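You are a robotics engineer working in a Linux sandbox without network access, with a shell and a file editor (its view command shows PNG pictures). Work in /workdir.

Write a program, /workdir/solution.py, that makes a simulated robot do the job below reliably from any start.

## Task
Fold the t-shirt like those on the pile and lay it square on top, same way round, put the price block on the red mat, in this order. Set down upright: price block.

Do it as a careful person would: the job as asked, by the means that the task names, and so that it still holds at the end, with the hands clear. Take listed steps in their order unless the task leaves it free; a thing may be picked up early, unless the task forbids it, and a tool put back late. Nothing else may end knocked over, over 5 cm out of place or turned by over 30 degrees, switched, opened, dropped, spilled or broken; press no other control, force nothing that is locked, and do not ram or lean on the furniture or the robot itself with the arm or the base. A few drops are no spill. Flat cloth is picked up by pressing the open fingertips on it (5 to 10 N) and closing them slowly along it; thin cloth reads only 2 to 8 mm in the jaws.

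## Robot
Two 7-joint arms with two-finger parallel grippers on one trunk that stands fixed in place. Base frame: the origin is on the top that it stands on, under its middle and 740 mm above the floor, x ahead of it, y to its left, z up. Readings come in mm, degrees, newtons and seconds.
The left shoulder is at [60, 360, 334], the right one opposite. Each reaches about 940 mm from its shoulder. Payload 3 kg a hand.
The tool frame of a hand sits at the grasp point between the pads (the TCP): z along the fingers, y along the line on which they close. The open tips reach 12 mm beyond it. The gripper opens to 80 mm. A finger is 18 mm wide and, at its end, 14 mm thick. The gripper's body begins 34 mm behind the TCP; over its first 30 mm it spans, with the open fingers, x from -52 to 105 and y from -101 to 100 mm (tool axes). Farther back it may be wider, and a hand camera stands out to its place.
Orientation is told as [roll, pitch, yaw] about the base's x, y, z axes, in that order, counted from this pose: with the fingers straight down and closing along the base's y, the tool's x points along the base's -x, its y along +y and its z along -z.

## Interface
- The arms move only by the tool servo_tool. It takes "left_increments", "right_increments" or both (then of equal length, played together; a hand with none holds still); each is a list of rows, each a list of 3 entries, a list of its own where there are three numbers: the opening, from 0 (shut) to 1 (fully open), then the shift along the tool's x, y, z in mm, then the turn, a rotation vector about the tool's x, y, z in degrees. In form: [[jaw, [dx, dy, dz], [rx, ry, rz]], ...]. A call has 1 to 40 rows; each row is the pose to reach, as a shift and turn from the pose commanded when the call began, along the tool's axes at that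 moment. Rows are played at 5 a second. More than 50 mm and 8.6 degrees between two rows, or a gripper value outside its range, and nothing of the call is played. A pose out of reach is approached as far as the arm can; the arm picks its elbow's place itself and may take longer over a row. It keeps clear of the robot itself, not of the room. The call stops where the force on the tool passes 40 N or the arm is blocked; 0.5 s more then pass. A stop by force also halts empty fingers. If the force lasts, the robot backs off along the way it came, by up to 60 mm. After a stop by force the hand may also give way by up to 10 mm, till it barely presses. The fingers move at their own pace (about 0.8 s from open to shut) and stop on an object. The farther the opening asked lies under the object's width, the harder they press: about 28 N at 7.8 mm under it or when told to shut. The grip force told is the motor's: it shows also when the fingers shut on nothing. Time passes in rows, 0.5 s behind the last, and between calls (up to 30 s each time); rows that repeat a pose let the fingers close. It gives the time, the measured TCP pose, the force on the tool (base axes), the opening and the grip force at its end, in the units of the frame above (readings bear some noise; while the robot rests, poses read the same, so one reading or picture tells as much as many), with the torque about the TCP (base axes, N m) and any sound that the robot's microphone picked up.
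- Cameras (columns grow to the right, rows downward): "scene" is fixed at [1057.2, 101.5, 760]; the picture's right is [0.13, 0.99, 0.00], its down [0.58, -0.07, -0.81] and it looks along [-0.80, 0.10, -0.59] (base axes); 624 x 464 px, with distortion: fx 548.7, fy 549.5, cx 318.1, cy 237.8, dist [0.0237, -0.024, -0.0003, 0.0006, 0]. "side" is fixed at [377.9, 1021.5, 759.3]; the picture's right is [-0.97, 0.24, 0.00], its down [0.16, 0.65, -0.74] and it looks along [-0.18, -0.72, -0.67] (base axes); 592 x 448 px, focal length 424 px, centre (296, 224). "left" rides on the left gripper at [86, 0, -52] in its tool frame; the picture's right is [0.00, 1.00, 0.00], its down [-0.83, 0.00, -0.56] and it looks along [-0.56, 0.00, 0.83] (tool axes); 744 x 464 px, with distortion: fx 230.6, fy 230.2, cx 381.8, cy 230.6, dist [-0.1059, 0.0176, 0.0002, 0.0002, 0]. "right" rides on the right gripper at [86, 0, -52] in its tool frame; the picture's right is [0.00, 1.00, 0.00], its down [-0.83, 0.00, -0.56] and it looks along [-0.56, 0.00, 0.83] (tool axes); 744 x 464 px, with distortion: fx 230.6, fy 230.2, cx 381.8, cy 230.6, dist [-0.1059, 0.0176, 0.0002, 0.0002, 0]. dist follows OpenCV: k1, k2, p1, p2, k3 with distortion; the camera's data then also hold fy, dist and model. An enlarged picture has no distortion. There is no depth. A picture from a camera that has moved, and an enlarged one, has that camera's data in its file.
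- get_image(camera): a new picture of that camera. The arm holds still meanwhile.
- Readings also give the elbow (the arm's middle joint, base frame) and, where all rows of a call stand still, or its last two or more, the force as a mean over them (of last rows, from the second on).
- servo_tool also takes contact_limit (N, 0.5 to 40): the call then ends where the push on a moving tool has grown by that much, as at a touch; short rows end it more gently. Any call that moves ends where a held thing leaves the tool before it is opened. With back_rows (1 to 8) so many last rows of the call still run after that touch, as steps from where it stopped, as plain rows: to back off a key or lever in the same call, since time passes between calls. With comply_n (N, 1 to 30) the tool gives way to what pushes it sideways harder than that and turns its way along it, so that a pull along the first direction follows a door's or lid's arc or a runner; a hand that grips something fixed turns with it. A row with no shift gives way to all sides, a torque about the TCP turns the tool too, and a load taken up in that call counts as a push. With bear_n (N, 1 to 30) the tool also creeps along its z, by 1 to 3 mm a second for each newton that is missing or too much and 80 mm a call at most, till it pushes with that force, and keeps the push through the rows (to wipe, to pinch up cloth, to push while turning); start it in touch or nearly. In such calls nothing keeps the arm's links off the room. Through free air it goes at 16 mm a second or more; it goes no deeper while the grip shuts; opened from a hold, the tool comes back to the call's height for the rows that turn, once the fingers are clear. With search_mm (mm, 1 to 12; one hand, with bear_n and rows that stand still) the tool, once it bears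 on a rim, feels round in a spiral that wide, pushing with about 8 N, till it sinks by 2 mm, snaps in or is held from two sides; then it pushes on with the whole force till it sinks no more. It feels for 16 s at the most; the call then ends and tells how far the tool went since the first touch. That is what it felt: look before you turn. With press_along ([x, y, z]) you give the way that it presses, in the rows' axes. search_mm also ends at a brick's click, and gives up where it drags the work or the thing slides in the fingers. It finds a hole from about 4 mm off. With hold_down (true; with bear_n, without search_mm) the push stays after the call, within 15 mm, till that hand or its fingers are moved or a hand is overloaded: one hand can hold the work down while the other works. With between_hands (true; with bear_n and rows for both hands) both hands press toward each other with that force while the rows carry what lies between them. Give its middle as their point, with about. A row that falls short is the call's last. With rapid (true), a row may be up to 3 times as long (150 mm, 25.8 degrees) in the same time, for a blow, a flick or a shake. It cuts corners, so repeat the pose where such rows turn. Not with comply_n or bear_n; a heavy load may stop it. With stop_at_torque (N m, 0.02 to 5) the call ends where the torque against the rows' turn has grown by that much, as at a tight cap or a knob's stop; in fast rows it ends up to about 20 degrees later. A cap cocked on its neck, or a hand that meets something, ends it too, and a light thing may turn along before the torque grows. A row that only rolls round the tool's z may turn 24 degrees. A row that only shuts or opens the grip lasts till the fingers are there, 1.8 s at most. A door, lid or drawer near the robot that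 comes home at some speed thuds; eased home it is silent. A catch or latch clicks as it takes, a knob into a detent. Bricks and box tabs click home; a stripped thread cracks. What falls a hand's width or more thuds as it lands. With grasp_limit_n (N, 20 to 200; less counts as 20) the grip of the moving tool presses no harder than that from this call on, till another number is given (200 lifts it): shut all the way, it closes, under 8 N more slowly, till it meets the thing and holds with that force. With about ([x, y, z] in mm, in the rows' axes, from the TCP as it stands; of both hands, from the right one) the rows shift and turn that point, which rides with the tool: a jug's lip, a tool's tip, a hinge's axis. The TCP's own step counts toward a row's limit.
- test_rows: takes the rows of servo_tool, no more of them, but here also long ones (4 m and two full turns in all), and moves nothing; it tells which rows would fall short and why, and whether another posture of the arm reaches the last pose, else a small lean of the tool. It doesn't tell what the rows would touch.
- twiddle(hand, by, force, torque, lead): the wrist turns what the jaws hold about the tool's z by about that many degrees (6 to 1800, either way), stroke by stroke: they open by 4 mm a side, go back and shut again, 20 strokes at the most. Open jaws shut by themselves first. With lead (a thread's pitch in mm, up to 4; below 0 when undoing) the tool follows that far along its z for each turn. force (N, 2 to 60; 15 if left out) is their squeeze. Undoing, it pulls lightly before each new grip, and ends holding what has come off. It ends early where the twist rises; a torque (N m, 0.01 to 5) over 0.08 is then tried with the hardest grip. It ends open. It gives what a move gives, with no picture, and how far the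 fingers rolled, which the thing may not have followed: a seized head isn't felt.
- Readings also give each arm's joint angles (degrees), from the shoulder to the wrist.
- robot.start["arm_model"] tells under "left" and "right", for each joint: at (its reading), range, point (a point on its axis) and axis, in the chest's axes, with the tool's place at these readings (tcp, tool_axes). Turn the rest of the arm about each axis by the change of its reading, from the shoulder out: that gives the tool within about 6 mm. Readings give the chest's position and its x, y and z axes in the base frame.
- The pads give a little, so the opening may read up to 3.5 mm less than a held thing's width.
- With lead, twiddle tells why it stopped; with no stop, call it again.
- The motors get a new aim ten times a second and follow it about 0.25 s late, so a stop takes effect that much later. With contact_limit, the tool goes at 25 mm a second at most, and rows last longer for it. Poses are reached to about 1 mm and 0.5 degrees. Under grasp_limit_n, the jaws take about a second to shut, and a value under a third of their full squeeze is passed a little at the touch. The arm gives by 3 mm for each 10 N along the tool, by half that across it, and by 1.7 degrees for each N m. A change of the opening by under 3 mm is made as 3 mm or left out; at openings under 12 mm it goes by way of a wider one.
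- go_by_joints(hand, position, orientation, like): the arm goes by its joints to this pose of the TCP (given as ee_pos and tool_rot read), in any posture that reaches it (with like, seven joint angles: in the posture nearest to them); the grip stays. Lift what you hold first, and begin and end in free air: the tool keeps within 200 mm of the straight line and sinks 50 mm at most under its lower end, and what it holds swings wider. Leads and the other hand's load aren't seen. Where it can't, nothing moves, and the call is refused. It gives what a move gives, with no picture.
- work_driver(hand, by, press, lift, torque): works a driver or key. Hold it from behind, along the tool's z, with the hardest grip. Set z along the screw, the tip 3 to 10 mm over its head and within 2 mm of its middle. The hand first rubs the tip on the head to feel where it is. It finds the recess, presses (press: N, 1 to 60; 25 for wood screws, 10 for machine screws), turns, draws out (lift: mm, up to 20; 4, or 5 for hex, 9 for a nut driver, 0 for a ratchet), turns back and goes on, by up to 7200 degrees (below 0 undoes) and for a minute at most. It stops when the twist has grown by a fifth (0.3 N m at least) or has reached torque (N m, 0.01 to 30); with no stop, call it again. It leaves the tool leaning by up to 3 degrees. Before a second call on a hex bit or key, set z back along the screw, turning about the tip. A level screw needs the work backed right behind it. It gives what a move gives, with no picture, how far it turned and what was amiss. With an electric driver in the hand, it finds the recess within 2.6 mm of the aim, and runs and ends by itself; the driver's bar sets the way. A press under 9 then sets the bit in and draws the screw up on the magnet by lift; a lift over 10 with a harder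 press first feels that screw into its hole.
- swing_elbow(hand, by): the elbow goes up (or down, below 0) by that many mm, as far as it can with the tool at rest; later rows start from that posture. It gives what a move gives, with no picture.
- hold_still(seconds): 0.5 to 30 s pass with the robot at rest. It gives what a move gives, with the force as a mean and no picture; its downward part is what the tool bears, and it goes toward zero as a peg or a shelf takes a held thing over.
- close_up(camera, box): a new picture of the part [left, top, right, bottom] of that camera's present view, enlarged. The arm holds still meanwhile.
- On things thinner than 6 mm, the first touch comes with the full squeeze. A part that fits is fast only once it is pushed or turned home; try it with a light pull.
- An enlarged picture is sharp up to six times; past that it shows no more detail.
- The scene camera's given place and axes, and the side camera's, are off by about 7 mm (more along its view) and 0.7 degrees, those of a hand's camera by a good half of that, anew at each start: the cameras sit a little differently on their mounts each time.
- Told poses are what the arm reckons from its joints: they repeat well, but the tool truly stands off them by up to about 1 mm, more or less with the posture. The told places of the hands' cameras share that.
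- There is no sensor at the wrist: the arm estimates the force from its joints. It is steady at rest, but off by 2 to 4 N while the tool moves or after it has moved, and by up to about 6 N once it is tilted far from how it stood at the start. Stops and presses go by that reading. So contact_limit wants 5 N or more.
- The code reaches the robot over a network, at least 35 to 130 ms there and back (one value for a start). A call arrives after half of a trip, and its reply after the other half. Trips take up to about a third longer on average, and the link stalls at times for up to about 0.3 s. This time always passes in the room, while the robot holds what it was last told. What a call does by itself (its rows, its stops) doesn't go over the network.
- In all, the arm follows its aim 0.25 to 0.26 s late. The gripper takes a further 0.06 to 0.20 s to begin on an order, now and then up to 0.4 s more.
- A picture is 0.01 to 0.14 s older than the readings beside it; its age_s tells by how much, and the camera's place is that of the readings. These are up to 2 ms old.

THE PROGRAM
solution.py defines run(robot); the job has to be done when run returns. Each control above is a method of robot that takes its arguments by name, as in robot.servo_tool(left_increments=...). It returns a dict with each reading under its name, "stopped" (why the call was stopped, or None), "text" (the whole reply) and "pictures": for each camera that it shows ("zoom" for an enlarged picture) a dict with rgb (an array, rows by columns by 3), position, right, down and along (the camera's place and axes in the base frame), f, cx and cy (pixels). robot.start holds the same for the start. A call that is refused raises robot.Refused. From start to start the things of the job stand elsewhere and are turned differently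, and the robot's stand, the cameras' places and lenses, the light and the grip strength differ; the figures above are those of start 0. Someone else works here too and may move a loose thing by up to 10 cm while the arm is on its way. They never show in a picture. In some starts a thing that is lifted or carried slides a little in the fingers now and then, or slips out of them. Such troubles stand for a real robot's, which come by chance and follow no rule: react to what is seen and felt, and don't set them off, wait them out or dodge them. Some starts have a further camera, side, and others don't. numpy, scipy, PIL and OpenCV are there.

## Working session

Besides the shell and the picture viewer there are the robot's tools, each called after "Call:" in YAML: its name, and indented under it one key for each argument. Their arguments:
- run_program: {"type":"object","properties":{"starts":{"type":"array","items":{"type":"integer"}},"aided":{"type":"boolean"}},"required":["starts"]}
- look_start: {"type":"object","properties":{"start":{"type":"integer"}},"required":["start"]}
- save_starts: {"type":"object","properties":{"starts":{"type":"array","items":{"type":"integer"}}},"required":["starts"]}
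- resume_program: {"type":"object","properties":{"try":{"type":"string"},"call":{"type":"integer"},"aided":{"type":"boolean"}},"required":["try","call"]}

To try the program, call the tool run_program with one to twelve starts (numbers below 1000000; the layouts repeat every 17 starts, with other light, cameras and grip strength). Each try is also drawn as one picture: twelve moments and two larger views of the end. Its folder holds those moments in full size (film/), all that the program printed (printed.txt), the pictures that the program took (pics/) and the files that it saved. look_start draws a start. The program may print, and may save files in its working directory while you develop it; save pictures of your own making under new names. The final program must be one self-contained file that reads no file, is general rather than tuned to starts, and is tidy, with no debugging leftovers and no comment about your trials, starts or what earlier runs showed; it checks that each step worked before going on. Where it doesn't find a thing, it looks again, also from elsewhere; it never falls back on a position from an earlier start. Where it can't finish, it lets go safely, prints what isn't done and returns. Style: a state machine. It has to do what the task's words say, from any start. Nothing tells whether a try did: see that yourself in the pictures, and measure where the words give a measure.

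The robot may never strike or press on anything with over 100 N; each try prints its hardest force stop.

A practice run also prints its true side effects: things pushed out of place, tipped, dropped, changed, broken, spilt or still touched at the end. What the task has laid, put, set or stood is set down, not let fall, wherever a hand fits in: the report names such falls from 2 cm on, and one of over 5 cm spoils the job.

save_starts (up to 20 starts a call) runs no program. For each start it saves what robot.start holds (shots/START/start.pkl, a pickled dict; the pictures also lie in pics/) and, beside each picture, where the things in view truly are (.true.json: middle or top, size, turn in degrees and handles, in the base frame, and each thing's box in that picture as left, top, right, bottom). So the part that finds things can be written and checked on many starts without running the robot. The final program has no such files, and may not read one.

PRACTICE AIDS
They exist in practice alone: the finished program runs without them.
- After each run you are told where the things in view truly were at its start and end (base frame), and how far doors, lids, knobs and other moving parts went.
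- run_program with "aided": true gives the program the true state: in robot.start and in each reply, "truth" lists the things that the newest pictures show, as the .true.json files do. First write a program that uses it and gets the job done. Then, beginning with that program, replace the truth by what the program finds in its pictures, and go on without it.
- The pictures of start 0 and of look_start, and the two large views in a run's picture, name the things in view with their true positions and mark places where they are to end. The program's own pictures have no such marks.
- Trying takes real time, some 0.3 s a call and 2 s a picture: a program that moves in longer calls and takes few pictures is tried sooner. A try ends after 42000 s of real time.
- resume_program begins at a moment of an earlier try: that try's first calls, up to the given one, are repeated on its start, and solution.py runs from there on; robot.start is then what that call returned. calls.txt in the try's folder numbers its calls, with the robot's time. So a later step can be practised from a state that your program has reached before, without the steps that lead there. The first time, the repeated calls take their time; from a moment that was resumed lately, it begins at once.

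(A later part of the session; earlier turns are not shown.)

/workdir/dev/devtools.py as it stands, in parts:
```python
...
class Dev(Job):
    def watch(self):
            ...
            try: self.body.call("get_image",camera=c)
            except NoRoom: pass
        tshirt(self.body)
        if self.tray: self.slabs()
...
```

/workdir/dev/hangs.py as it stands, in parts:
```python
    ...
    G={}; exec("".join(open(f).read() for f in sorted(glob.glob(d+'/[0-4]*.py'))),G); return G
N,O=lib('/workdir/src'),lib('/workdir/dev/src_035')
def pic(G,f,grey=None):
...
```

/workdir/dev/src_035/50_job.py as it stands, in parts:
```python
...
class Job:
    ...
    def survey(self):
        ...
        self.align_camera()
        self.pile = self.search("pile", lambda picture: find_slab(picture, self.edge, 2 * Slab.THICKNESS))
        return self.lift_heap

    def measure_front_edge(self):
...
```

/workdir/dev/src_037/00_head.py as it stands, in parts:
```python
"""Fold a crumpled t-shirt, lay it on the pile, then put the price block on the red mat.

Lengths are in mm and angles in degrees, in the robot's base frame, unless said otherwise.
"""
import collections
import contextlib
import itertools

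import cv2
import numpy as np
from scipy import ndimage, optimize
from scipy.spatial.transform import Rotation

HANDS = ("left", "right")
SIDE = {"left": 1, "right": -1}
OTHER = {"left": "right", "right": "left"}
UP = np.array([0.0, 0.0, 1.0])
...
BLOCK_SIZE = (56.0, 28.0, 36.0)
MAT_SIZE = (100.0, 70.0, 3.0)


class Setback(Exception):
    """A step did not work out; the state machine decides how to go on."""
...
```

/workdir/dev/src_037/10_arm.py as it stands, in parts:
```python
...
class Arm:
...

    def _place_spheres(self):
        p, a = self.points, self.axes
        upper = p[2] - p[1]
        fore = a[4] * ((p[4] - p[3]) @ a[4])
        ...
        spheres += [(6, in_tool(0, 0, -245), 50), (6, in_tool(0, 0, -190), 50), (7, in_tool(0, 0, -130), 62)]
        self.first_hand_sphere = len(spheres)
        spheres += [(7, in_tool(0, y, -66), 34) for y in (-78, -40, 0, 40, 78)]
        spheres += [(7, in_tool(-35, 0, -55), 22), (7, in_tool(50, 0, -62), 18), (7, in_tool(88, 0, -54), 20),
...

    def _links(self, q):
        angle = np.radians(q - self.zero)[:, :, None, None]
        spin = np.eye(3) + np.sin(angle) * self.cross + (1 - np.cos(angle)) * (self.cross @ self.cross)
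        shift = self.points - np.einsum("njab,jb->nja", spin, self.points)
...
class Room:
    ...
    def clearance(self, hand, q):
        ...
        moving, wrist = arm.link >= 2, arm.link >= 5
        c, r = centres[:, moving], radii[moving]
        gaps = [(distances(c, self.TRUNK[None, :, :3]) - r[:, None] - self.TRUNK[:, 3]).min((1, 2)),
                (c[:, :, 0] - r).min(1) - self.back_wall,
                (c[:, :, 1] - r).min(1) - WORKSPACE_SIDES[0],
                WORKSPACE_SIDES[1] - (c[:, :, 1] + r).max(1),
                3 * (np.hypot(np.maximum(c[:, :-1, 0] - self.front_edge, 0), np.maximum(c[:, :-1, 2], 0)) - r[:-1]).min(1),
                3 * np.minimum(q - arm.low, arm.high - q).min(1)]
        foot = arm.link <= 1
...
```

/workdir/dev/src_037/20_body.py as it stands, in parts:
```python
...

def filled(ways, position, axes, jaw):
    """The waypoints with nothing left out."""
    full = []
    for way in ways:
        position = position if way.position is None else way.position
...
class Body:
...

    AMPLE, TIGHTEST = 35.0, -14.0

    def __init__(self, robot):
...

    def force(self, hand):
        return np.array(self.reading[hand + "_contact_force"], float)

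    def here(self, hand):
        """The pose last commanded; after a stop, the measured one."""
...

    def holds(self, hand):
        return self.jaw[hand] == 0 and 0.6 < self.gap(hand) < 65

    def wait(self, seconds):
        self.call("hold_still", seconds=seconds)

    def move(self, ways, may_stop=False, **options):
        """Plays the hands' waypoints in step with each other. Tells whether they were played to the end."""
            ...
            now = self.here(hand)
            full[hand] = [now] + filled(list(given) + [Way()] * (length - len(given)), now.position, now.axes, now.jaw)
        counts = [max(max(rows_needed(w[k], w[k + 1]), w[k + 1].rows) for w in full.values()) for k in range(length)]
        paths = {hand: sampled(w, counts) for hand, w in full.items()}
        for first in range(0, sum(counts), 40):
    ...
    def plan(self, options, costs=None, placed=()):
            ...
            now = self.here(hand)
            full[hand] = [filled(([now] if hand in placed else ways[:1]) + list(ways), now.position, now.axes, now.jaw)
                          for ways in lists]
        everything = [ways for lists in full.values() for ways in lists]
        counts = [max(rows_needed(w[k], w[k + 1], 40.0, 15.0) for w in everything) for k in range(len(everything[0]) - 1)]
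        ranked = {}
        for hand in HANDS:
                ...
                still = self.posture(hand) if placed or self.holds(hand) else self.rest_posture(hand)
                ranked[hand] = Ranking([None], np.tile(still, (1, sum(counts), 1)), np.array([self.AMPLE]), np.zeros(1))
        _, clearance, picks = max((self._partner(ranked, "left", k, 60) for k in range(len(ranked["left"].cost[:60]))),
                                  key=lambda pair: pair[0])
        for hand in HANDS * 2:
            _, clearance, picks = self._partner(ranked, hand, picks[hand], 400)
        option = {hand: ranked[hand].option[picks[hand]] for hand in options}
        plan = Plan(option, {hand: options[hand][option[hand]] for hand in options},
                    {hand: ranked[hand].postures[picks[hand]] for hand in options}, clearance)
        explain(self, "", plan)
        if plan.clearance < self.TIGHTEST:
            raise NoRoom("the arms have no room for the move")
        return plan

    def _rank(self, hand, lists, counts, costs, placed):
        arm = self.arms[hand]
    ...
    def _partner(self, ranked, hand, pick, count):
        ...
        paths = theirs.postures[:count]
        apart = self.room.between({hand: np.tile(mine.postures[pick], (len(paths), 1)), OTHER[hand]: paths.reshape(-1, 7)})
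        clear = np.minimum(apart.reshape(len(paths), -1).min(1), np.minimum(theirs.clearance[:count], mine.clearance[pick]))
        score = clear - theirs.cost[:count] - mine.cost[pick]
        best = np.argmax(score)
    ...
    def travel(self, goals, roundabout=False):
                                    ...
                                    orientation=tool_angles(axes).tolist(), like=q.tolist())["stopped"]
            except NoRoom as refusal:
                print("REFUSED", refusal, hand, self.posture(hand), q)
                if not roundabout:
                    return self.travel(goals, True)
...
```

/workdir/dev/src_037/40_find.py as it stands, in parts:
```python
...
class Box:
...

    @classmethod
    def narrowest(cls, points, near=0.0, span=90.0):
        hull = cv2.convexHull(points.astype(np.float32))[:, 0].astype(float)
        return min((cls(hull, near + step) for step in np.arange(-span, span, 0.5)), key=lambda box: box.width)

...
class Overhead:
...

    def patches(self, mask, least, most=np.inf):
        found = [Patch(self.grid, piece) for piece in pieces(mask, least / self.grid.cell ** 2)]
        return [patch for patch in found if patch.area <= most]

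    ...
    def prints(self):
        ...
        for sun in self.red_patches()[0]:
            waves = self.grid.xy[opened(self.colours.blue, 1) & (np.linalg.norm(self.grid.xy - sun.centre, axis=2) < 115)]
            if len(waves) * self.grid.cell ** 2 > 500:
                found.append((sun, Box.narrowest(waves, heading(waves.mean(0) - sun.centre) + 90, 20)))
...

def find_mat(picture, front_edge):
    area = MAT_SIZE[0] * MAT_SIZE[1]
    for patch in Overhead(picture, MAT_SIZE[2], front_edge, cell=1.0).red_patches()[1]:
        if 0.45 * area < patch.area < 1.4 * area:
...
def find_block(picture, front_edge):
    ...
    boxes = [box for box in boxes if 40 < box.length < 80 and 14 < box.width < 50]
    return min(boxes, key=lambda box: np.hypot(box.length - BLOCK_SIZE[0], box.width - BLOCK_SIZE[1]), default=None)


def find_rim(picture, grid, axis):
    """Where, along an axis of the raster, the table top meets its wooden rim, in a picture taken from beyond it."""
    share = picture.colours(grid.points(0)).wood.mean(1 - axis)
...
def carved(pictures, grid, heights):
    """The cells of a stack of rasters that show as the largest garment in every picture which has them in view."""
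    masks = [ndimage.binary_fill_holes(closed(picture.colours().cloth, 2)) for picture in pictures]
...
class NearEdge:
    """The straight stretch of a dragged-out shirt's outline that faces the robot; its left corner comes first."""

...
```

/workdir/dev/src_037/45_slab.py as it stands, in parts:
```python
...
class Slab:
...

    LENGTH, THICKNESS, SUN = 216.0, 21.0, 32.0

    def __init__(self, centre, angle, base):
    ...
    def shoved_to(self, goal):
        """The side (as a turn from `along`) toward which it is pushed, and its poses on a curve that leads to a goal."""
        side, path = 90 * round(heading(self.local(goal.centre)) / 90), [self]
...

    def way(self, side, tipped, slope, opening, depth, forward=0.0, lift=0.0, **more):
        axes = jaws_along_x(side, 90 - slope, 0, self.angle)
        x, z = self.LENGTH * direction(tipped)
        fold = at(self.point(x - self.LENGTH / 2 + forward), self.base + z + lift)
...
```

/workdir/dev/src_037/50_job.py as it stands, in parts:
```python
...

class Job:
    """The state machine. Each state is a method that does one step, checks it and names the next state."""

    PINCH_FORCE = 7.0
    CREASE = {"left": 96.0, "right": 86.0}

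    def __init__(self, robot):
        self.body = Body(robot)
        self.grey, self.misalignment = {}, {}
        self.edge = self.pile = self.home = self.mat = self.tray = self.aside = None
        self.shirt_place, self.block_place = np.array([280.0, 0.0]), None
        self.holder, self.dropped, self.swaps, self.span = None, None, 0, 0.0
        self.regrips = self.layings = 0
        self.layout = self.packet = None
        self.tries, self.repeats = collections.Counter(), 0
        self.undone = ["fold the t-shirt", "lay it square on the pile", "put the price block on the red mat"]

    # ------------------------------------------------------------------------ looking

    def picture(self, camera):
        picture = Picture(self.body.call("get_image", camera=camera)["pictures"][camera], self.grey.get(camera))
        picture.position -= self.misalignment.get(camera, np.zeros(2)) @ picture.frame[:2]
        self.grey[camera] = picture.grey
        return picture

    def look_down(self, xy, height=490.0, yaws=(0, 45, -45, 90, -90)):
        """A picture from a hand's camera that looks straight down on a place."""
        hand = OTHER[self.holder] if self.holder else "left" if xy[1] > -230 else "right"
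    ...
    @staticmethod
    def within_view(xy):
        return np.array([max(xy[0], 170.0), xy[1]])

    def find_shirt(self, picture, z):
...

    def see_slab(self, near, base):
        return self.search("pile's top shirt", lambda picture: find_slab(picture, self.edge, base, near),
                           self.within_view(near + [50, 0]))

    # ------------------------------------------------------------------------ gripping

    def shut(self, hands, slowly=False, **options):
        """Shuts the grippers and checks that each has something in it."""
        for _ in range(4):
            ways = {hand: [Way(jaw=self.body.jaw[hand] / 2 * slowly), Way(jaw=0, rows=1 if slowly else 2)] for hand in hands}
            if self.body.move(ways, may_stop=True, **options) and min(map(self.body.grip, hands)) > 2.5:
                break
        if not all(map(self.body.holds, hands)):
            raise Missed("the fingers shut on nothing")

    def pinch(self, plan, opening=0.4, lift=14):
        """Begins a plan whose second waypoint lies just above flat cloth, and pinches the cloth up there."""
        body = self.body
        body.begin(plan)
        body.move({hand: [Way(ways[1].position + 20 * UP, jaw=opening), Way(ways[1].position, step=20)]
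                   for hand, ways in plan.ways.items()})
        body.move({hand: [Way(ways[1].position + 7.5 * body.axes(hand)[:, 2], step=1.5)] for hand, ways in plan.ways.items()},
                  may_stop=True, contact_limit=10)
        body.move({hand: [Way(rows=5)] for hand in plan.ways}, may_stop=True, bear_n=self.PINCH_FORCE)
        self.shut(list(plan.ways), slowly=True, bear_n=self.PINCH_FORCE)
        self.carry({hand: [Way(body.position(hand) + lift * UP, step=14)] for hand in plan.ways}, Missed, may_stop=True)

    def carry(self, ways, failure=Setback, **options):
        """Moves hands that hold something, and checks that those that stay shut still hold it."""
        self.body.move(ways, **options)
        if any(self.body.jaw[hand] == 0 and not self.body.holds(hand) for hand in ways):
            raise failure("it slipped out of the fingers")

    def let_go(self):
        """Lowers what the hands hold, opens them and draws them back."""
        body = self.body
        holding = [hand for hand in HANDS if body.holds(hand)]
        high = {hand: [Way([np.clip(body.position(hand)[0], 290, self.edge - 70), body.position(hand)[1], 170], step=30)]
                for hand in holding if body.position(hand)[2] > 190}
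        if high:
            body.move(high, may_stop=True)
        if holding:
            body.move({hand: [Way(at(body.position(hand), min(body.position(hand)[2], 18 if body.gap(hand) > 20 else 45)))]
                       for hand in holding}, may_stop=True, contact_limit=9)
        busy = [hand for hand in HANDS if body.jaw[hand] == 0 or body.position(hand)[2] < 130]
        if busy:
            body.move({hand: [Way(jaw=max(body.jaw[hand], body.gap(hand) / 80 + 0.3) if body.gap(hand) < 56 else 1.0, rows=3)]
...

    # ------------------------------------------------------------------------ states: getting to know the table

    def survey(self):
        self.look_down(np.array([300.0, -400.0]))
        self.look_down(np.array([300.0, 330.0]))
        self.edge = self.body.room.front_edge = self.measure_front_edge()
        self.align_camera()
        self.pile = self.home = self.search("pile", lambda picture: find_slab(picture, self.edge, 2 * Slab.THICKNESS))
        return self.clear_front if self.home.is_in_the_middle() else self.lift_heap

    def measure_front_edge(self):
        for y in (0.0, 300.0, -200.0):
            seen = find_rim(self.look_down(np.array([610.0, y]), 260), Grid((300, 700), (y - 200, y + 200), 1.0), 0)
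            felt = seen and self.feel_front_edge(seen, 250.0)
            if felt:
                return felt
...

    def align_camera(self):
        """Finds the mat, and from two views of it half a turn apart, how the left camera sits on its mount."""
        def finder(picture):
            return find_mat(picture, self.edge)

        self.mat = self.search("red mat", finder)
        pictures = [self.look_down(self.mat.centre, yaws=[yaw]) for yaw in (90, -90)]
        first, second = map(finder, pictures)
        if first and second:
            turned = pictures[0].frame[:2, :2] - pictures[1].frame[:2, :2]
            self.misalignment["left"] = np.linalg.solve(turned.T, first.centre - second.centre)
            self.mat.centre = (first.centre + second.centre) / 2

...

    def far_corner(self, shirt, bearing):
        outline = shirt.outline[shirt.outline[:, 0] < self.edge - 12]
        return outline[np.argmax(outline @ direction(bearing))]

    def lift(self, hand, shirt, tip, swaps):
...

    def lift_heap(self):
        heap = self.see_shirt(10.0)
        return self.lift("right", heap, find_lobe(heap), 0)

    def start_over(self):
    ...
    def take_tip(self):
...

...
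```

```bash
cd /workdir && cat > /tmp/tidy1.py <<'E'
import sys; sys.path.insert(0,'/workdir/dev')
from ed import *

# ---------------- head
between(H, '"""Fold a crumpled', 'import collections', '''"""Fold a crumpled t-shirt, lay it on the pile, then put the price block on the red mat.

The job is a state machine (class Job). Without setbacks it goes through these states:

  survey                                        find the table's edge, the mat and the pile
  lift_heap, take_tip, spread_hem, lay_flat     hang the shirt up, hold it out, and lay it flat, print down
  measure_shirt, fold_left_side, fold_right_side, fold_in_half, check_packet
  clear_front, slide_tray_out, fetch_tray       borrow the pile's stiff top shirt as a tray
  load_tray, return_tray, push_tray_home        carry the folded shirt to the pile on it
  square_shirt                                  draw the shirt flush with the pile
  put_block

A pile that stands in the middle of the table is pushed aside for the folding and then pushed back.
Lengths are in mm and angles in degrees, in the robot's base frame, unless said otherwise.
"""
''')
sub(H,'''HANDS = ("left", "right")''','''HANDS = ("left", "right")''')
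sub(H,'''MAT_SIZE = (100.0, 70.0, 3.0)
''','''MAT_SIZE = (100.0, 70.0, 3.0)

FOLD, STACK, PLACE = "fold the t-shirt", "lay it square on the pile", "put the price block on the red mat"
''')

# ---------------- arm
sub(A,'''                3 * (np.hypot(np.maximum(c[:, :-1, 0] - self.front_edge, 0), np.maximum(c[:, :-1, 2], 0)) - r[:-1]).min(1),
''','''                3 * (over_table - r)[:, :-1].min(1),
''')
sub(A,'''        c, r = centres[:, moving], radii[moving]
''','''        c, r = centres[:, moving], radii[moving]
        over_table = np.hypot(np.maximum(c[:, :, 0] - self.front_edge, 0), np.maximum(c[:, :, 2], 0))
''')
sub(A,'''    def _place_spheres(self):
''','''    def _place_spheres(self):
        """Covers the arm and the hand with spheres, each given as (link, centre, radius)."""
''')
sub(A,'''        self.first_hand_sphere = len(spheres)
''','')
sub(A,'''    def _links(self, q):
''','''    def _links(self, q):
        """The turn and the shift that take each link from the model's posture to the postures q."""
''')

# ---------------- body
sub(B,'''    def force(self, hand):
        return np.array(self.reading[hand + "_contact_force"], float)

''','')
sub(B,'''    def wait(self, seconds):
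        self.call("hold_still", seconds=seconds)

''','')
sub(B,'''        explain(self, "", plan)
''','')
sub(B,'''            except NoRoom as refusal:
                print("REFUSED", refusal, hand, self.posture(hand), q)
''','''            except NoRoom:
''')
sub(B,'''            full[hand] = [now] + filled(list(given) + [Way()] * (length - len(given)), now.position, now.axes, now.jaw)
        counts = [max(max(rows_needed(w[k], w[k + 1]), w[k + 1].rows) for w in full.values()) for k in range(length)]
''','''            full[hand] = [now] + filled(list(given) + [Way()] * (length - len(given)), now)
        counts = [max(max(rows_needed(w[k], w[k + 1]), w[k + 1].rows) for w in full.values()) for k in range(length)]
''')
sub(B,'''def filled(ways, position, axes, jaw):
    """The waypoints with nothing left out."""
    full = []
''','''def filled(ways, start):
    """The waypoints that follow `start`, with nothing left out."""
    full, position, axes, jaw = [], start.position, start.axes, start.jaw
''')
sub(B,'''            full[hand] = [filled(([now] if hand in placed else ways[:1]) + list(ways), now.position, now.axes, now.jaw)
                          for ways in lists]
        everything = [ways for lists in full.values() for ways in lists]
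        counts = [max(rows_needed(w[k], w[k + 1], 40.0, 15.0) for w in everything) for k in range(len(everything[0]) - 1)]
''','''            full[hand] = [filled(([now] if hand in placed else ways[:1]) + list(ways), now) for ways in lists]
        every = [ways for lists in full.values() for ways in lists]
        counts = [max(rows_needed(w[k], w[k + 1], 40.0, 15.0) for w in every) for k in range(len(every[0]) - 1)]
''')
sub(B,'''                ranked[hand] = Ranking([None], np.tile(still, (1, sum(counts), 1)), np.array([self.AMPLE]), np.zeros(1))
        _, clearance, picks = max((self._partner(ranked, "left", k, 60) for k in range(len(ranked["left"].cost[:60]))),
                                  key=lambda pair: pair[0])
''','''                postures = np.tile(still, (1, sum(counts), 1))
                ranked[hand] = Ranking([None], postures, np.array([self.AMPLE]), np.zeros(1))
        pairs = [self._partner(ranked, "left", k, 60) for k in range(len(ranked["left"].cost[:60]))]
        _, clearance, picks = max(pairs, key=lambda pair: pair[0])
''')
sub(B,'''        option = {hand: ranked[hand].option[picks[hand]] for hand in options}
        plan = Plan(option, {hand: options[hand][option[hand]] for hand in options},
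                    {hand: ranked[hand].postures[picks[hand]] for hand in options}, clearance)
        if plan.clearance < self.TIGHTEST:
            raise NoRoom("the arms have no room for the move")
        return plan

    def _rank(self, hand, lists, counts, costs, placed):
''','''        if clearance < self.TIGHTEST:
            raise NoRoom("the arms have no room for the move")
        option = {hand: ranked[hand].option[picks[hand]] for hand in options}
        return Plan(option, {hand: options[hand][option[hand]] for hand in options},
                    {hand: ranked[hand].postures[picks[hand]] for hand in options}, clearance)

    def _rank(self, hand, lists, counts, costs, placed):
        """One arm's paths through each list of waypoints, from each posture that it may begin in; the best first."""
''')
sub(B,'''        apart = self.room.between({hand: np.tile(mine.postures[pick], (len(paths), 1)), OTHER[hand]: paths.reshape(-1, 7)})
        clear = np.minimum(apart.reshape(len(paths), -1).min(1), np.minimum(theirs.clearance[:count], mine.clearance[pick]))
''','''        both = {hand: np.tile(mine.postures[pick], (len(paths), 1)), OTHER[hand]: paths.reshape(-1, 7)}
        apart = self.room.between(both).reshape(len(paths), -1).min(1)
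        clear = np.minimum(apart, np.minimum(theirs.clearance[:count], mine.clearance[pick]))
''')
sub(B,'''    AMPLE, TIGHTEST = 35.0, -14.0
''','''    AMPLE, TIGHTEST = 35.0, -14.0  # clearances; the spheres stand out beyond the arms, so a little overlap is safe
''')
sub(B,'''    def holds(self, hand):
''','''    def holds(self, hand):
        """Whether the fingers were told to shut and have something between them."""
''')

# ---------------- find
sub(F,'''            waves = self.grid.xy[opened(self.colours.blue, 1) & (np.linalg.norm(self.grid.xy - sun.centre, axis=2) < 115)]
''','''            near = np.linalg.norm(self.grid.xy - sun.centre, axis=2) < 115
            waves = self.grid.xy[opened(self.colours.blue, 1) & near]
''')
sub(F,'''    """Where, along an axis of the raster, the table top meets its wooden rim, in a picture taken from beyond it."""''',
      '''    """Where, along an axis of the raster, the table top meets its wooden rim, seen from beyond the rim."""''')
sub(F,'''    """The cells of a stack of rasters that show as the largest garment in every picture which has them in view."""''',
      '''    """The cells of a stack of rasters that show as the largest garment in every picture that has them in view."""''')
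sub(F,'''    """The straight stretch of a dragged-out shirt's outline that faces the robot; its left corner comes first."""''',
      '''    """The straight stretch of a dragged-out shirt's outline that faces the robot; the left corner comes first."""''')
sub(F,'''def find_mat(picture, front_edge):
''','''def find_mat(picture, front_edge):
    """The red patch of the mat's size that is not printed on a shirt."""
''')
sub(F,'''    def patches(self, mask, least, most=np.inf):
''','''    def patches(self, mask, least, most=np.inf):
        """The pieces of a mask whose area lies between two bounds."""
''')
sub(F,'''    @classmethod
    def narrowest(cls, points, near=0.0, span=90.0):
''','''    @classmethod
    def narrowest(cls, points, near=0.0, span=90.0):
        """The narrowest rectangle round the points whose angle lies within `span` of `near`."""
''')
sub(F,'''    return min(boxes, key=lambda box: np.hypot(box.length - BLOCK_SIZE[0], box.width - BLOCK_SIZE[1]), default=None)
''','''    return min(boxes, key=lambda box: np.hypot(box.length - BLOCK_SIZE[0], box.width - BLOCK_SIZE[1]), default=None)
''')

# ---------------- slab
sub(S,'''        """The side (as a turn from `along`) toward which it is pushed, and its poses on a curve that leads to a goal."""''',
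      '''        """The side toward which it is pushed (as a turn from `along`), and its poses on a curve to the goal."""''')
sub(S,'''    def way(self, side, tipped, slope, opening, depth, forward=0.0, lift=0.0, **more):
''','''    def way(self, side, tipped, slope, opening, depth, forward=0.0, lift=0.0, **more):
        """The waypoint at which the lower finger bears the fold, with the shirt tipped up by an angle."""
''')
sub(S,'''    LENGTH, THICKNESS, SUN = 216.0, 21.0, 32.0
''','''    LENGTH, THICKNESS = 216.0, 21.0
    SUN = 32.0  # from the middle to the sun of its print
''')
E
python3 /tmp/tidy1.py && grep -n "first_hand_sphere\|filled(" -r src dev/*.py | grep -v src_0 | cut -c1-140; awk 'length>120{print FILENAME": "FNR": "length}' src/[0-4]*.py
```

```text
src/20_body.py:11:def filled(ways, start):
src/20_body.py:105:            full[hand] = [now] + filled(list(given) + [Way()] * (length - len(given)), now)
src/20_body.py:149:            full[hand] = [filled(([now] if hand in placed else ways[:1]) + list(ways), now) for ways in lists]
```

```bash
cd /workdir && cat > /tmp/tidy2.py <<'E'
import sys,re; sys.path.insert(0,'/workdir/dev')
from ed import *
for path in (J,P):
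    s=open(path).read()
    s=re.sub(r'^ *(print\("(edge seen|rim|hem|flat|sleeves|strip|packet|on tray|offset|block)".*|self\.watch\(\))\n','',s,flags=re.M)
    open(path,'w').write(s)

between(J,'class Job:','    # ------------------------------------------------------------------------ looking','''class Job:
    """The state machine. Each state is a method that does one step, checks it and names the next state."""

    PINCH_FORCE = 7.0
    CREASE = {"left": 96.0, "right": 86.0}  # from the shirt's middle line to where each side is turned over
    SLID_OUT = 42.0  # how far the tray stands out from the pile when it is taken
    OVERHANG = 44.0  # how far it stands out over the table's front edge
    BARE = 42.0  # how much of it the folded shirt leaves free for the fingers
    MOST_REPEATS, MOST_RESTARTS, MOST_TRIES = 5, 6, 30

    def __init__(self, robot):
        self.body = Body(robot)
        self.grey, self.misalignment = {}, {}  # of each camera
        self.edge = None  # x of the table's front edge
        self.pile = self.home = None  # the pile's top shirt as it lies on the pile, and as it lay at first
        self.tray = self.aside = None  # that shirt while it is borrowed, and the y at which it may wait
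        self.mat = self.block_place = None
        self.shirt_place = np.array([280.0, 0.0])  # where to look first
        self.layout = self.packet = None  # the t-shirt lying flat, and folded
        self.holder = self.dropped = None  # the hand that it hangs from, and where that hand let go
        self.span = 0.0  # between the hands that hold it out
        self.swaps = 0  # changes of hand that are due before it is spread
        self.regrips = self.layings = 0
        self.tries, self.repeats = collections.Counter(), 0  # of each state, and of this one in a row
        self.undone = [FOLD, STACK, PLACE]

''')
sub(J,'''    def picture(self, camera):
''','''    def picture(self, camera):
        """A new picture, with what is known of the camera's colour cast and its seat on the mount."""
''')
sub(J,'''    def within_view(xy):
''','''    def within_view(xy):
        """The nearest place that a hand's camera can get above."""
''')
between(J,'    def see_slab(self, near, base):','    # ------------------------------------------------------------------------ gripping','''    def see_slab(self, near, base):
        return self.search("pile's top shirt", lambda picture: find_slab(picture, self.edge, base, near),
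                           self.within_view(near + [50, 0]))

    def see_sun(self, near, z):
        return self.search("shirt's print", lambda picture: find_sun(picture, self.edge, z, near),
                           self.within_view(near))

    def see_mat(self, near=None):
        return self.search("red mat", lambda picture: find_mat(picture, self.edge), near)

    def see_block(self):
        """Finds the price block from high up, then measures it from close by."""
        def finder(picture):
            return find_block(picture, self.edge)

        near = np.array([self.edge - 110, self.pile.centre[1] + 80]) if self.block_place is None else self.block_place
        block = self.search("price block", finder, self.search("price block", finder, near).centre, 290.0)
        self.block_place = block.centre
        return block

''')
sub(F,'''def find_mat(picture, front_edge):''','''def find_sun(picture, front_edge, z, near):
    """The sun of the print that shows close to a place at height z."""
    suns = [sun for sun in Overhead(picture, z, front_edge).red_patches()[0] if np.linalg.norm(sun.centre - near) < 80]
    return min(suns, key=lambda sun: np.linalg.norm(sun.centre - near), default=None)


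def find_mat(picture, front_edge):''')
between(J,'    def shut(self, hands','    # ------------------------------------------------------------------------ states: getting','''    def shut(self, hands, slowly=False, **options):
        """Shuts the grippers and checks that each has something in it."""
        body = self.body
        for _ in range(4):
            ways = {hand: [Way(jaw=body.jaw[hand] / 2), Way(jaw=0)] if slowly else [Way(jaw=0, rows=3)]
                    for hand in hands}
            if body.move(ways, may_stop=True, **options) and min(map(body.grip, hands)) > 2.5:
                break
        if not all(map(body.holds, hands)):
            raise Missed("the fingers shut on nothing")

    def pinch(self, plan, opening=0.4, lift=14):
        """Begins a plan whose second waypoint lies just above flat cloth, and pinches the cloth up there."""
        body, above = self.body, {hand: ways[1].position for hand, ways in plan.ways.items()}
        body.begin(plan)
        body.move({hand: [Way(p + 20 * UP, jaw=opening), Way(p, step=20)] for hand, p in above.items()})
        body.move({hand: [Way(p + 7.5 * body.axes(hand)[:, 2], step=1.5)] for hand, p in above.items()},
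                  may_stop=True, contact_limit=10)
        body.move({hand: [Way(rows=5)] for hand in above}, may_stop=True, bear_n=self.PINCH_FORCE)
        self.shut(list(above), slowly=True, bear_n=self.PINCH_FORCE)
        self.carry({hand: [Way(body.position(hand) + lift * UP, step=14)] for hand in above}, Missed, may_stop=True)

    def carry(self, ways, failure=Setback, **options):
        """Moves hands that hold something, and checks that those that stay shut still hold it."""
        self.body.move(ways, **options)
        if any(self.body.jaw[hand] == 0 and not self.body.holds(hand) for hand in ways):
            raise failure("it slipped out of the fingers")

    def let_go(self):
        """Lowers what the hands hold to the table, opens them and draws them back."""
        body = self.body

        def move(ways, **options):
            if ways:
                body.move(ways, may_stop=True, **options)

        def places(hands):
            return [(hand, body.position(hand)) for hand in hands]

        holding = [hand for hand in HANDS if body.holds(hand)]
        move({hand: [Way([np.clip(p[0], 290, self.edge - 70), p[1], 170], step=30)]
              for hand, p in places(holding) if p[2] > 190})
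        move({hand: [Way(at(p, min(p[2], 18 if body.gap(hand) > 20 else 45)))] for hand, p in places(holding)},
             contact_limit=9)
        busy = [hand for hand, p in places(HANDS) if body.jaw[hand] == 0 or p[2] < 130]
        move({hand: [Way(jaw=min(max(body.jaw[hand], body.gap(hand) / 80 + 0.3), 1.0), rows=3)] for hand in busy})
        back = {hand: p - 50 * body.axes(hand)[:, 2] for hand, p in places(busy)}
        move({hand: [Way(p, step=20), Way(at(p, max(p[2], 150)))] for hand, p in back.items()})
        self.holder = None

''')
sub(J,'''    def survey(self):
''','''    def survey(self):
        """Lets each hand's camera see the table's colour, then finds the front edge, the mat and the pile."""
''')
sub(J,'''        self.pile = self.home = self.search("pile", lambda picture: find_slab(picture, self.edge, 2 * Slab.THICKNESS))
''','''        self.pile = self.search("pile", lambda picture: find_slab(picture, self.edge, 2 * Slab.THICKNESS))
        self.home = self.pile
''')
sub(J,'''        for y in (0.0, 300.0, -200.0):
            seen = find_rim(self.look_down(np.array([610.0, y]), 260), Grid((300, 700), (y - 200, y + 200), 1.0), 0)
''','''        for y in (0.0, 300.0, -200.0):
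            picture = self.look_down(np.array([610.0, y]), 260)
            seen = find_rim(picture, Grid((300, 700), (y - 200, y + 200), 1.0), 0)
''')
between(J,'    def align_camera(self):','        if first and second:','''    def align_camera(self):
        """Finds the mat, and from two views of it half a turn apart, how the left camera sits on its mount."""
        self.mat = self.see_mat()
        pictures = [self.look_down(self.mat.centre, yaws=[yaw]) for yaw in (90, -90)]
        first, second = (find_mat(picture, self.edge) for picture in pictures)
''')
sub(J,'''            self.misalignment["left"] = np.linalg.solve(turned.T, first.centre - second.centre)
''','''            error = np.linalg.solve(turned.T, first.centre - second.centre)
            self.misalignment["left"] = self.misalignment.get("left", 0) + error
''')
sub(J,'''    def far_corner(self, shirt, bearing):
        outline = shirt.outline[shirt.outline[:, 0] < self.edge - 12]
        return outline[np.argmax(outline @ direction(bearing))]
''','''    def on_table(self, shirt):
        """The part of the shirt's outline that has the table under it."""
        return shirt.outline[shirt.outline[:, 0] < self.edge - 12]

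    def far_corner(self, shirt, bearing):
        return max(self.on_table(shirt), key=lambda point: point @ direction(bearing))
''')
sub(J,'''    def lift_heap(self):
''','''    def lift_heap(self):
        """Takes up the crumpled shirt by the end that is likeliest a sleeve."""
''')
sub(J,'''            return self.lift(hand, shirt, self.far_corner(shirt, SIDE[hand] * (145 if folded and printed else 65)), 1 + folded)
''','''            corner = self.far_corner(shirt, SIDE[hand] * (145 if folded and printed else 65))
            return self.lift(hand, shirt, corner, 1 + folded)
''')
sub(J,'''        shirt = self.see_shirt(8.0)
        outline = shirt.outline[shirt.outline[:, 0] < self.edge - 12]
        tip = outline[np.argmax(np.linalg.norm(outline - self.dropped, axis=1))]
''','''        """Takes the dragged-out shirt by the end that hung lowest."""
        shirt = self.see_shirt(8.0)
        tip = max(self.on_table(shirt), key=lambda point: np.linalg.norm(point - self.dropped))
''')
sub(J,'''        """Of the lowest tips, the sleeve: it hangs nearer the middle than the hem's corner, which curls out round it."""''',
      '''        """Of the lowest tips, the sleeve: it hangs nearer the middle than the hem's corner, which curls round it."""''')
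sub(J,'''            options.append([Way(below - 110 * axes[:, 2], axes, 1.0 if self.repeats else 0.8), Way(below, step=25), Way(goal, step=20)])
''','''            ready = Way(below - 110 * axes[:, 2], axes, 1.0 if self.repeats else 0.8)
            options.append([ready, Way(below, step=25), Way(goal, step=20)])
''')
sub(J,'''                    Way([far - 8, 0.92 * y, 55], axes(0.2), step=25), Way(jaw=0.6, rows=2), Way([far + 12, 0.92 * y, 170])])
''','''                    Way([far - 8, 0.92 * y, 55], axes(0.2), step=25), Way(jaw=0.6, rows=2),
                    Way([far + 12, 0.92 * y, 170])])
''')
sub(J,'''        if len(holding) < 2:
            if not holding:
                raise Setback("the shirt slipped out of the fingers")
            return self.hang_from(holding[0])
''','''        if not holding:
            raise Setback("the shirt slipped out of the fingers")
        if len(holding) == 1:
            return self.hang_from(holding[0])
''')
between(J,'''            for (twist, swing), last in itertools.product(((0, 0), (0, 12)''','''                costs[hand].append(0.7 * swing''','''            for (twist, swing), last in itertools.product(slants, (15, 25, 35)):
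                axes = jaws_along_x(side, 0, side * swing, yaw + side * twist)
                hover = at(spot, 2) - (FINGERTIP + 8 + 0.2 * swing) * axes[:, 2]
                options[hand].append([
                    Way(hover + 43 * UP, axes), Way(hover),
                    Way([max(spot[0] + 60, edge - 140), (y + spot[1]) / 2, 170]),
                    Way([edge - 80, y, 330], jaws_along_x(side)), Way([edge - 30, y, 470]), Way([edge + 60, y, 450]),
                    Way([edge + 60, y, 250]), Way([edge + 10, y, 80]),
                    Way([edge - 100, y, 45], jaws_along_x(side, last), step=35),
                    Way([end, y, 22 + 0.4 * last], step=30), Way(jaw=0.4, rows=3),
                    Way([end + 10, y, 62], jaws_along_x(side, 40)), Way([end + 140, y, 130])])
''')
sub(J,'''        edge, options, costs = self.edge, {}, {}
        for (hand, side), corner in zip''','''        slants = (0, 0), (0, 12), (20, 15), (35, 22), (35, 30)
        edge, options, costs = self.edge, {}, {}
        for (hand, side), corner in zip''')
sub(J,'''    def measure_shirt(self):
''','''    def measure_shirt(self):
        """Checks that the shirt lies flat, print down, sleeves out, and with its shoulders over the front edge."""
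''')
sub(J,'''        on_table = self.edge - layout.hem[0]
        if layout.widths.min() < SHIRT_WIDTH - 40 or not 330 < on_table < layout.length - 8 or min(sleeves) < 176:
            if self.layings > 1 or min(sleeves) < 176:
                raise Setback("the shirt does not lie flat")
            return self.lay_flat
''','''        if min(sleeves) < 176:
            raise Setback("a sleeve is turned in")
        if layout.widths.min() < SHIRT_WIDTH - 40 or not 330 < self.edge - layout.hem[0] < layout.length - 8:
            if self.layings > 1:
                raise Setback("the shirt does not lie flat")
            return self.lay_flat
''')
sub(J,'''    def sleeve_spot(self, side):
''','''    def sleeve_spot(self, side):
        """Where to pinch a sleeve: how far from the hem, and how far from the middle line."""
''')
sub(J,'''        near = max(22.0, 105 - layout.hem[0]) + 10 * (self.repeats % 3)
        spots = {OTHER[own]: (near, layout.reach(side, near) - 14 - 3 * (self.repeats % 3)), own: self.sleeve_spot(side)}
''','''        retry = self.repeats % 3
        near = max(22.0, 105 - layout.hem[0]) + 10 * retry
        spots = {OTHER[own]: (near, layout.reach(side, near) - 14 - 3 * retry), own: self.sleeve_spot(side)}
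''')
sub(J,'''                    tip = at(layout.point(along, side * (crease + radius * x)), 6 + 0.85 * radius * z + (8 + lean / 3) * (angle > 140))
''','''                    height = 6 + 0.85 * radius * z + (8 + lean / 3) * (angle > 140)
                    tip = at(layout.point(along, side * (crease + radius * x)), height)
''')
sub(J,'radius = np.clip(gripped - 202, 183, 196)','radius = np.clip(gripped - 200, 185, 198)')
sub(J,'''                for angle, tilt, share in ((28, 35, 1.0), (55, 30, 0.96), (80, 25, 0.92), (105, 15, 0.88), (130, 10, 0.86)):
                    x, z = share * radius * direction(angle)
                    ways.append(way(crease + shift + x, 10 + z, min(tilt, last + 25) if angle > 100 else tilt, step=30))
''','''                arc = ((28, 35, 1.0), (55, 30, 0.96), (80, 25, 0.92),
                       (105, min(15, last + 25), 0.88), (130, min(10, last + 25), 0.86))
                for angle, tilt, share in arc:
                    x, z = share * radius * direction(angle)
                    ways.append(way(crease + shift + x, 10 + z, tilt, step=30))
''')
sub(J,'''    def check_packet(self):
''','''    def check_packet(self):
        """Measures the folded shirt; one that is not neat is opened and folded anew."""
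''')
sub(J,'''            raise Setback("the shirt is not folded neatly")
        self.undone = self.undone[-2:]
''','''            raise Setback("the shirt is not folded neatly")
        self.undone = [STACK, PLACE]
''')
sub(J,'''        self.layout = self.packet = None
        self.carry(plan.part(2))
''','''        self.layout = self.packet = None
        self.undone = [FOLD, STACK, PLACE]
        self.carry(plan.part(2))
''')

# ---------------- pile
between(P,'    SLID_OUT, OVERHANG, BARE','    def clear_front(self):','')
sub(P,'''        spots = [np.array([self.edge - 50, block.centre[1] + shift]) for shift in sorted(range(-300, 301, 10), key=abs)]
''','''        shifts = sorted(range(-300, 301, 10), key=abs)
        spots = [np.array([self.edge - 50, block.centre[1] + shift]) for shift in shifts]
''')
sub(P,'''                return Way(at(contact - 14 * tray.along + forward * push, tray.base + z) - FINGERTIP * axes[:, 2], axes, **more)
            options.append([way(-16, 68), way(-16, 9, step=20), way(short, 9, step=8), way(short - 8, 9), way(short - 8, 78)])
''','''                return tip_at(at(contact - 14 * tray.along + forward * push, tray.base + z), axes, **more)
            options.append([way(-16, 68), way(-16, 9, step=20), way(short, 9, step=8),
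                            way(short - 8, 9), way(short - 8, 78)])
''')
sub(B,'''def filled(ways, start):''','''def tip_at(point, axes, **more):
    """The waypoint that brings the fingertips to a point."""
    return Way(point - FINGERTIP * axes[:, 2], axes, **more)


def filled(ways, start):''')
sub(J,'''                    tip = at(layout.point(along, side * (crease + radius * x)), height)
                    ways.append(Way(tip - FINGERTIP * leaning[:, 2], leaning, step=20))
''','''                    ways.append(tip_at(at(layout.point(along, side * (crease + radius * x)), height), leaning, step=20))
''')
sub(J,'''                    return Way(at(start + (x - edge) * strip.along, z) - FINGERTIP * axes[:, 2], axes, **more)
''','''                    return tip_at(at(start + (x - edge) * strip.along, z), axes, **more)
''')
sub(P,'''                    axes = jaws_along_x(side, tilt, -side * swing, yaw)
                    return Way(at(xy, z) - FINGERTIP * axes[:, 2], axes, **more)
''','''                    return tip_at(at(xy, z), jaws_along_x(side, tilt, -side * swing, yaw), **more)
''')
between(P,'''                    laying(-hanging - 25, hanging + 48''','''                costs[hand].append(0.5 * first''','''                    laying(-hanging - 25, hanging + 48, tilt, step=30),
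                    laying(-hanging - 19, hanging + 14, tilt, step=15),
                    laying(21 - hanging, hanging - 18, max(tilt, 20), step=15),
                    laying(-0.53 * hanging, 0.63 * hanging, max(tilt, 30), step=20),
                    laying(-40, 60, last, step=20), laying(0, 19, last, step=15),
                    laying(0, 28, last, jaw=0.35, rows=3), laying(gripped + 22, 28, last, step=12),
                    laying(gripped + 30, 130, 30)])
''')
sub(P,'''        self.carry(plan.part(12))
        return self.shove_pile_home''','''        self.carry(plan.part(12))
        self.see_sun(tray.centre, Slab.THICKNESS + 20)
        return self.shove_pile_home''')
sub(P,'''        sun = slab.local(self.see_sun(slab.centre, slab.base + Slab.THICKNESS + 20))
''','''        sun = slab.local(self.see_sun(slab.centre, slab.base + Slab.THICKNESS + 20).centre)
''')
sub(P,'''                return Way(at(pile.point(Slab.LENGTH / 2 + forward), pile.base + z) - FINGERTIP * axes[:, 2], axes, **more)
''','''                return tip_at(at(pile.point(Slab.LENGTH / 2 + forward), pile.base + z), axes, **more)
''')
sub(P,'''                return Way(at(xy, top + z) - FINGERTIP * axes[:, 2], axes, **more)
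''','''                return tip_at(at(xy, top + z), axes, **more)
''')
sub(P,'''            options.append([Way(hover + 55 * UP, axes), Way(hover), way(goal, 10 + 0.1 * abs(swing), step=6), Way(jaw=0.3, rows=3),
                            way(goal, 80, step=20)])
''','''            options.append([Way(hover + 55 * UP, axes), Way(hover), way(goal, 10 + 0.1 * abs(swing), step=6),
                            Way(jaw=0.3, rows=3), way(goal, 80, step=20)])
''')
sub(P,'self.undone.remove("lay it square on the pile")','self.undone.remove(STACK)')
sub(P,'''    def see_rest_of_pile(self):
''','''    def see_rest_of_pile(self):
        """Finds the pile while its top shirt is borrowed."""
''')
sub(P,'''        for count, hand in itertools.product(range(len(path), 1, -2), [hand for hand in HANDS if hand != self.holder]):
            options = [[way(path[0], 12, *choice)] + [way(slab, -5, *choice) for slab in path[:count]] for choice in choices]
''','''        free = [hand for hand in HANDS if hand != self.holder]
        for count, hand in itertools.product(range(len(path), 1, -2), free):
            options = [[way(path[0], 12, *choice)] + [way(slab, -5, *choice) for slab in path[:count]]
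                       for choice in choices]
''')
sub(P,'''    def shove_pile_home(self):
''','''    def shove_pile_home(self):
        """Pushes the pile back to where it stood."""
''')
between(P,'    def see_block(self):','    def move_block(self','')
between(P,'''        for offset, pitch, spin, bow in itertools.product((0, 90, 180, 270)''','''            widths.append(width)''','''        choices = itertools.product((0, 90, 180, 270), (0, 20, -20, 35), range(-90, 91, 30), (0, 50))
        for offset, pitch, spin, bow in choices:
            width = BLOCK_SIZE[0] if offset % 180 else BLOCK_SIZE[1]
            yaw, middle = block.angle + offset, (block.centre + goal) / 2 + [bow, 0]
            options.append([
                Way(at(block.centre, 140), tool(yaw, max(pitch, 0)), 1.0), Way(at(block.centre, 105), tool(yaw, pitch)),
                Way(at(block.centre, 58), jaw=min((width + 32) / 80, 1.0)), Way(at(block.centre, grip)),
                Way(at(block.centre, grip + 17), step=10),
                Way(at(middle, grip + 17), tool(yaw + spin / 2, pitch), step=25),
                Way(at(goal, grip + 17), tool(yaw + spin, pitch), step=25), Way(at(goal, grip + level - 8)),
                Way(at(goal, 140))])
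            askew = abs(wrap(block.angle + spin, 90))
            costs.append(0.2 * (width + abs(pitch) + askew) + 0.05 * (abs(spin) + bow))
''')
between(P,'    def put_block(self):',None,'''    def put_block(self):
        """Carries the price block to the mat, till it is seen to stand in its middle."""
        self.mat = self.see_mat(self.mat.centre)
        block = self.see_block()
        if np.abs(self.mat.local(block.centre)).max() < 10:
            self.undone.remove(PLACE)
            return None
        self.move_block(block, self.mat.centre, MAT_SIZE[2])
        return self.put_block

    # ------------------------------------------------------------------------ the machine

    def after(self, state, setback):
        """The state that follows a setback: the same one again, a new start with the shirt, or none."""
        folding = (self.lift_heap, self.start_over, self.lay_out, self.lift_far_end, self.take_tip, self.spread_hem,
                   self.lay_flat, self.measure_shirt, self.fold_left_side, self.fold_right_side, self.fold_in_half,
                   self.check_packet)
        start_over = self.start_over if self.tries[self.start_over] < self.MOST_RESTARTS else None
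        if state == self.load_tray:
            return self.check_packet if self.tries[state] % 3 else start_over
        if state == self.shove_pile_aside:
            return start_over
        harmless = isinstance(setback, Missed) or state not in folding + (self.fetch_tray, self.return_tray)
        if harmless and self.repeats < self.MOST_REPEATS:
            return state
        return start_over if state in folding else None

    def step(self, state):
        """Runs one state and gives the next; after a setback the hands are first emptied and drawn back."""
        self.tries[state] += 1
        try:
            return state()
        except (Setback, ValueError, IndexError) as setback:  # the latter two: an outline that cannot be measured
            print("Setback in %s: %s" % (state.__name__, setback))
            with contextlib.suppress(Setback):
                self.let_go()
            return self.after(state, setback)

    def run(self):
        state = self.survey
        while state is not None and self.tries[state] < self.MOST_TRIES:
            following = self.step(state)
            state, self.repeats = following, self.repeats + 1 if following == state else 0
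        with contextlib.suppress(Setback):
            self.let_go()
        if self.tray is not None:
            self.undone.append("put the pile's top shirt back")
        print("Not done: %s." % "; ".join(self.undone) if self.undone else "The job is done.")


def run(robot):
    Job(robot).run()
''')
E
python3 /tmp/tidy2.py && awk 'length>120{print FILENAME": "FNR": "length": "$0}' src/*.py | cut -c1-200; grep -n "print(\|watch\|explain" src/*.py | cut -c1-110; sed -n '/def load_tray/,/def return_tray/p' src/60_pile.py
```

```text
src/60_pile.py:332:            print("Setback in %s: %s" % (state.__name__, setback))
src/60_pile.py:346:        print("Not done: %s." % "; ".join(self.undone) if self.undone else "The job is done
    def load_tray(self):
        """Lifts the folded shirt by both ends of its fold and lays it on the tray, collar first."""
        packet = self.packet
        tray = self.tray = self.see_slab(self.tray.centre, 0)
        options, costs = {}, {}
        for hand, side in SIDE.items():
            across = packet.sides.mean() + 70 * side
            end = (self.edge + 2 - packet.point(0, across)[0]) / packet.along[0]
            gripped = packet.length / 2 - end
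            hanging = max(packet.length, packet.sun_to_fold + 120) - gripped
            if gripped < 8:
                raise Setback("the fold does not overhang the front edge")
            grip, goal = packet.point(end, across), tray.point(Slab.LENGTH / 2 - self.BARE - gripped, 70 * side)
            options[hand], costs[hand] = [], []
            for first, tilt, second, last in itertools.product((0, 12), (15, 30, 45), (0, 15, 30), (35, 45)):
                def way(xy, z, tilt, yaw, swing, **more):
                    return tip_at(at(xy, z), jaws_along_x(side, tilt, -side * swing, yaw), **more)

                def taking(forward, z, tilt, **more):
                    return way(grip + forward * packet.along, z, tilt, packet.angle, first, **more)

                def laying(forward, z, tilt, **more):
                    return way(goal + forward * tray.along, Slab.THICKNESS + z, tilt, tray.angle, second, **more)
                ready = taking(43, 34, 62)
                options[hand].append([
                    Way(ready.position + [10, 50 * side, 60], ready.axes, 1.0),
                    ready, taking(0, 8, 62, step=15), taking(-5, 50, 45, step=20),
                    taking(-50, 150, 20, step=25), taking(-110, hanging + 70, 5, step=25),
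                    laying(-hanging - 25, hanging + 48, tilt, step=30),
                    laying(-hanging - 19, hanging + 14, tilt, step=15),
                    laying(21 - hanging, hanging - 18, max(tilt, 20), step=15),
                    laying(-0.53 * hanging, 0.63 * hanging, max(tilt, 30), step=20),
                    laying(-40, 60, last, step=20), laying(0, 19, last, step=15),
                    laying(0, 28, last, jaw=0.35, rows=3), laying(gripped + 22, 28, last, step=12),
                    laying(gripped + 30, 130, 30)])
                costs[hand].append(0.5 * first + 0.3 * (tilt + second + 45 - last))
        plan = self.body.plan(options, costs)
        self.body.begin(plan)
        self.body.move(plan.part(0, 3))
        self.shut(HANDS)
        self.carry(plan.part(3, 7))
        self.carry(plan.part(7, 12))
        self.carry(plan.part(12))
        self.see_sun(tray.centre, Slab.THICKNESS + 20)
        return self.shove_pile_home if self.home.is_in_the_middle() else self.return_tray

    def shirt_offset(self, slab):
        """How far the folded shirt that lies on a pressed one is from being flush with its fold and its sides."""
        packet = self.packet
        sun = slab.local(self.see_sun(slab.centre, slab.base + Slab.THICKNESS + 20).centre)
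        return sun + [min(packet.sun_to_fold, 114) - Slab.LENGTH / 2, packet.sides.mean() - packet.sun[1]]

    def return_tray(self):
```

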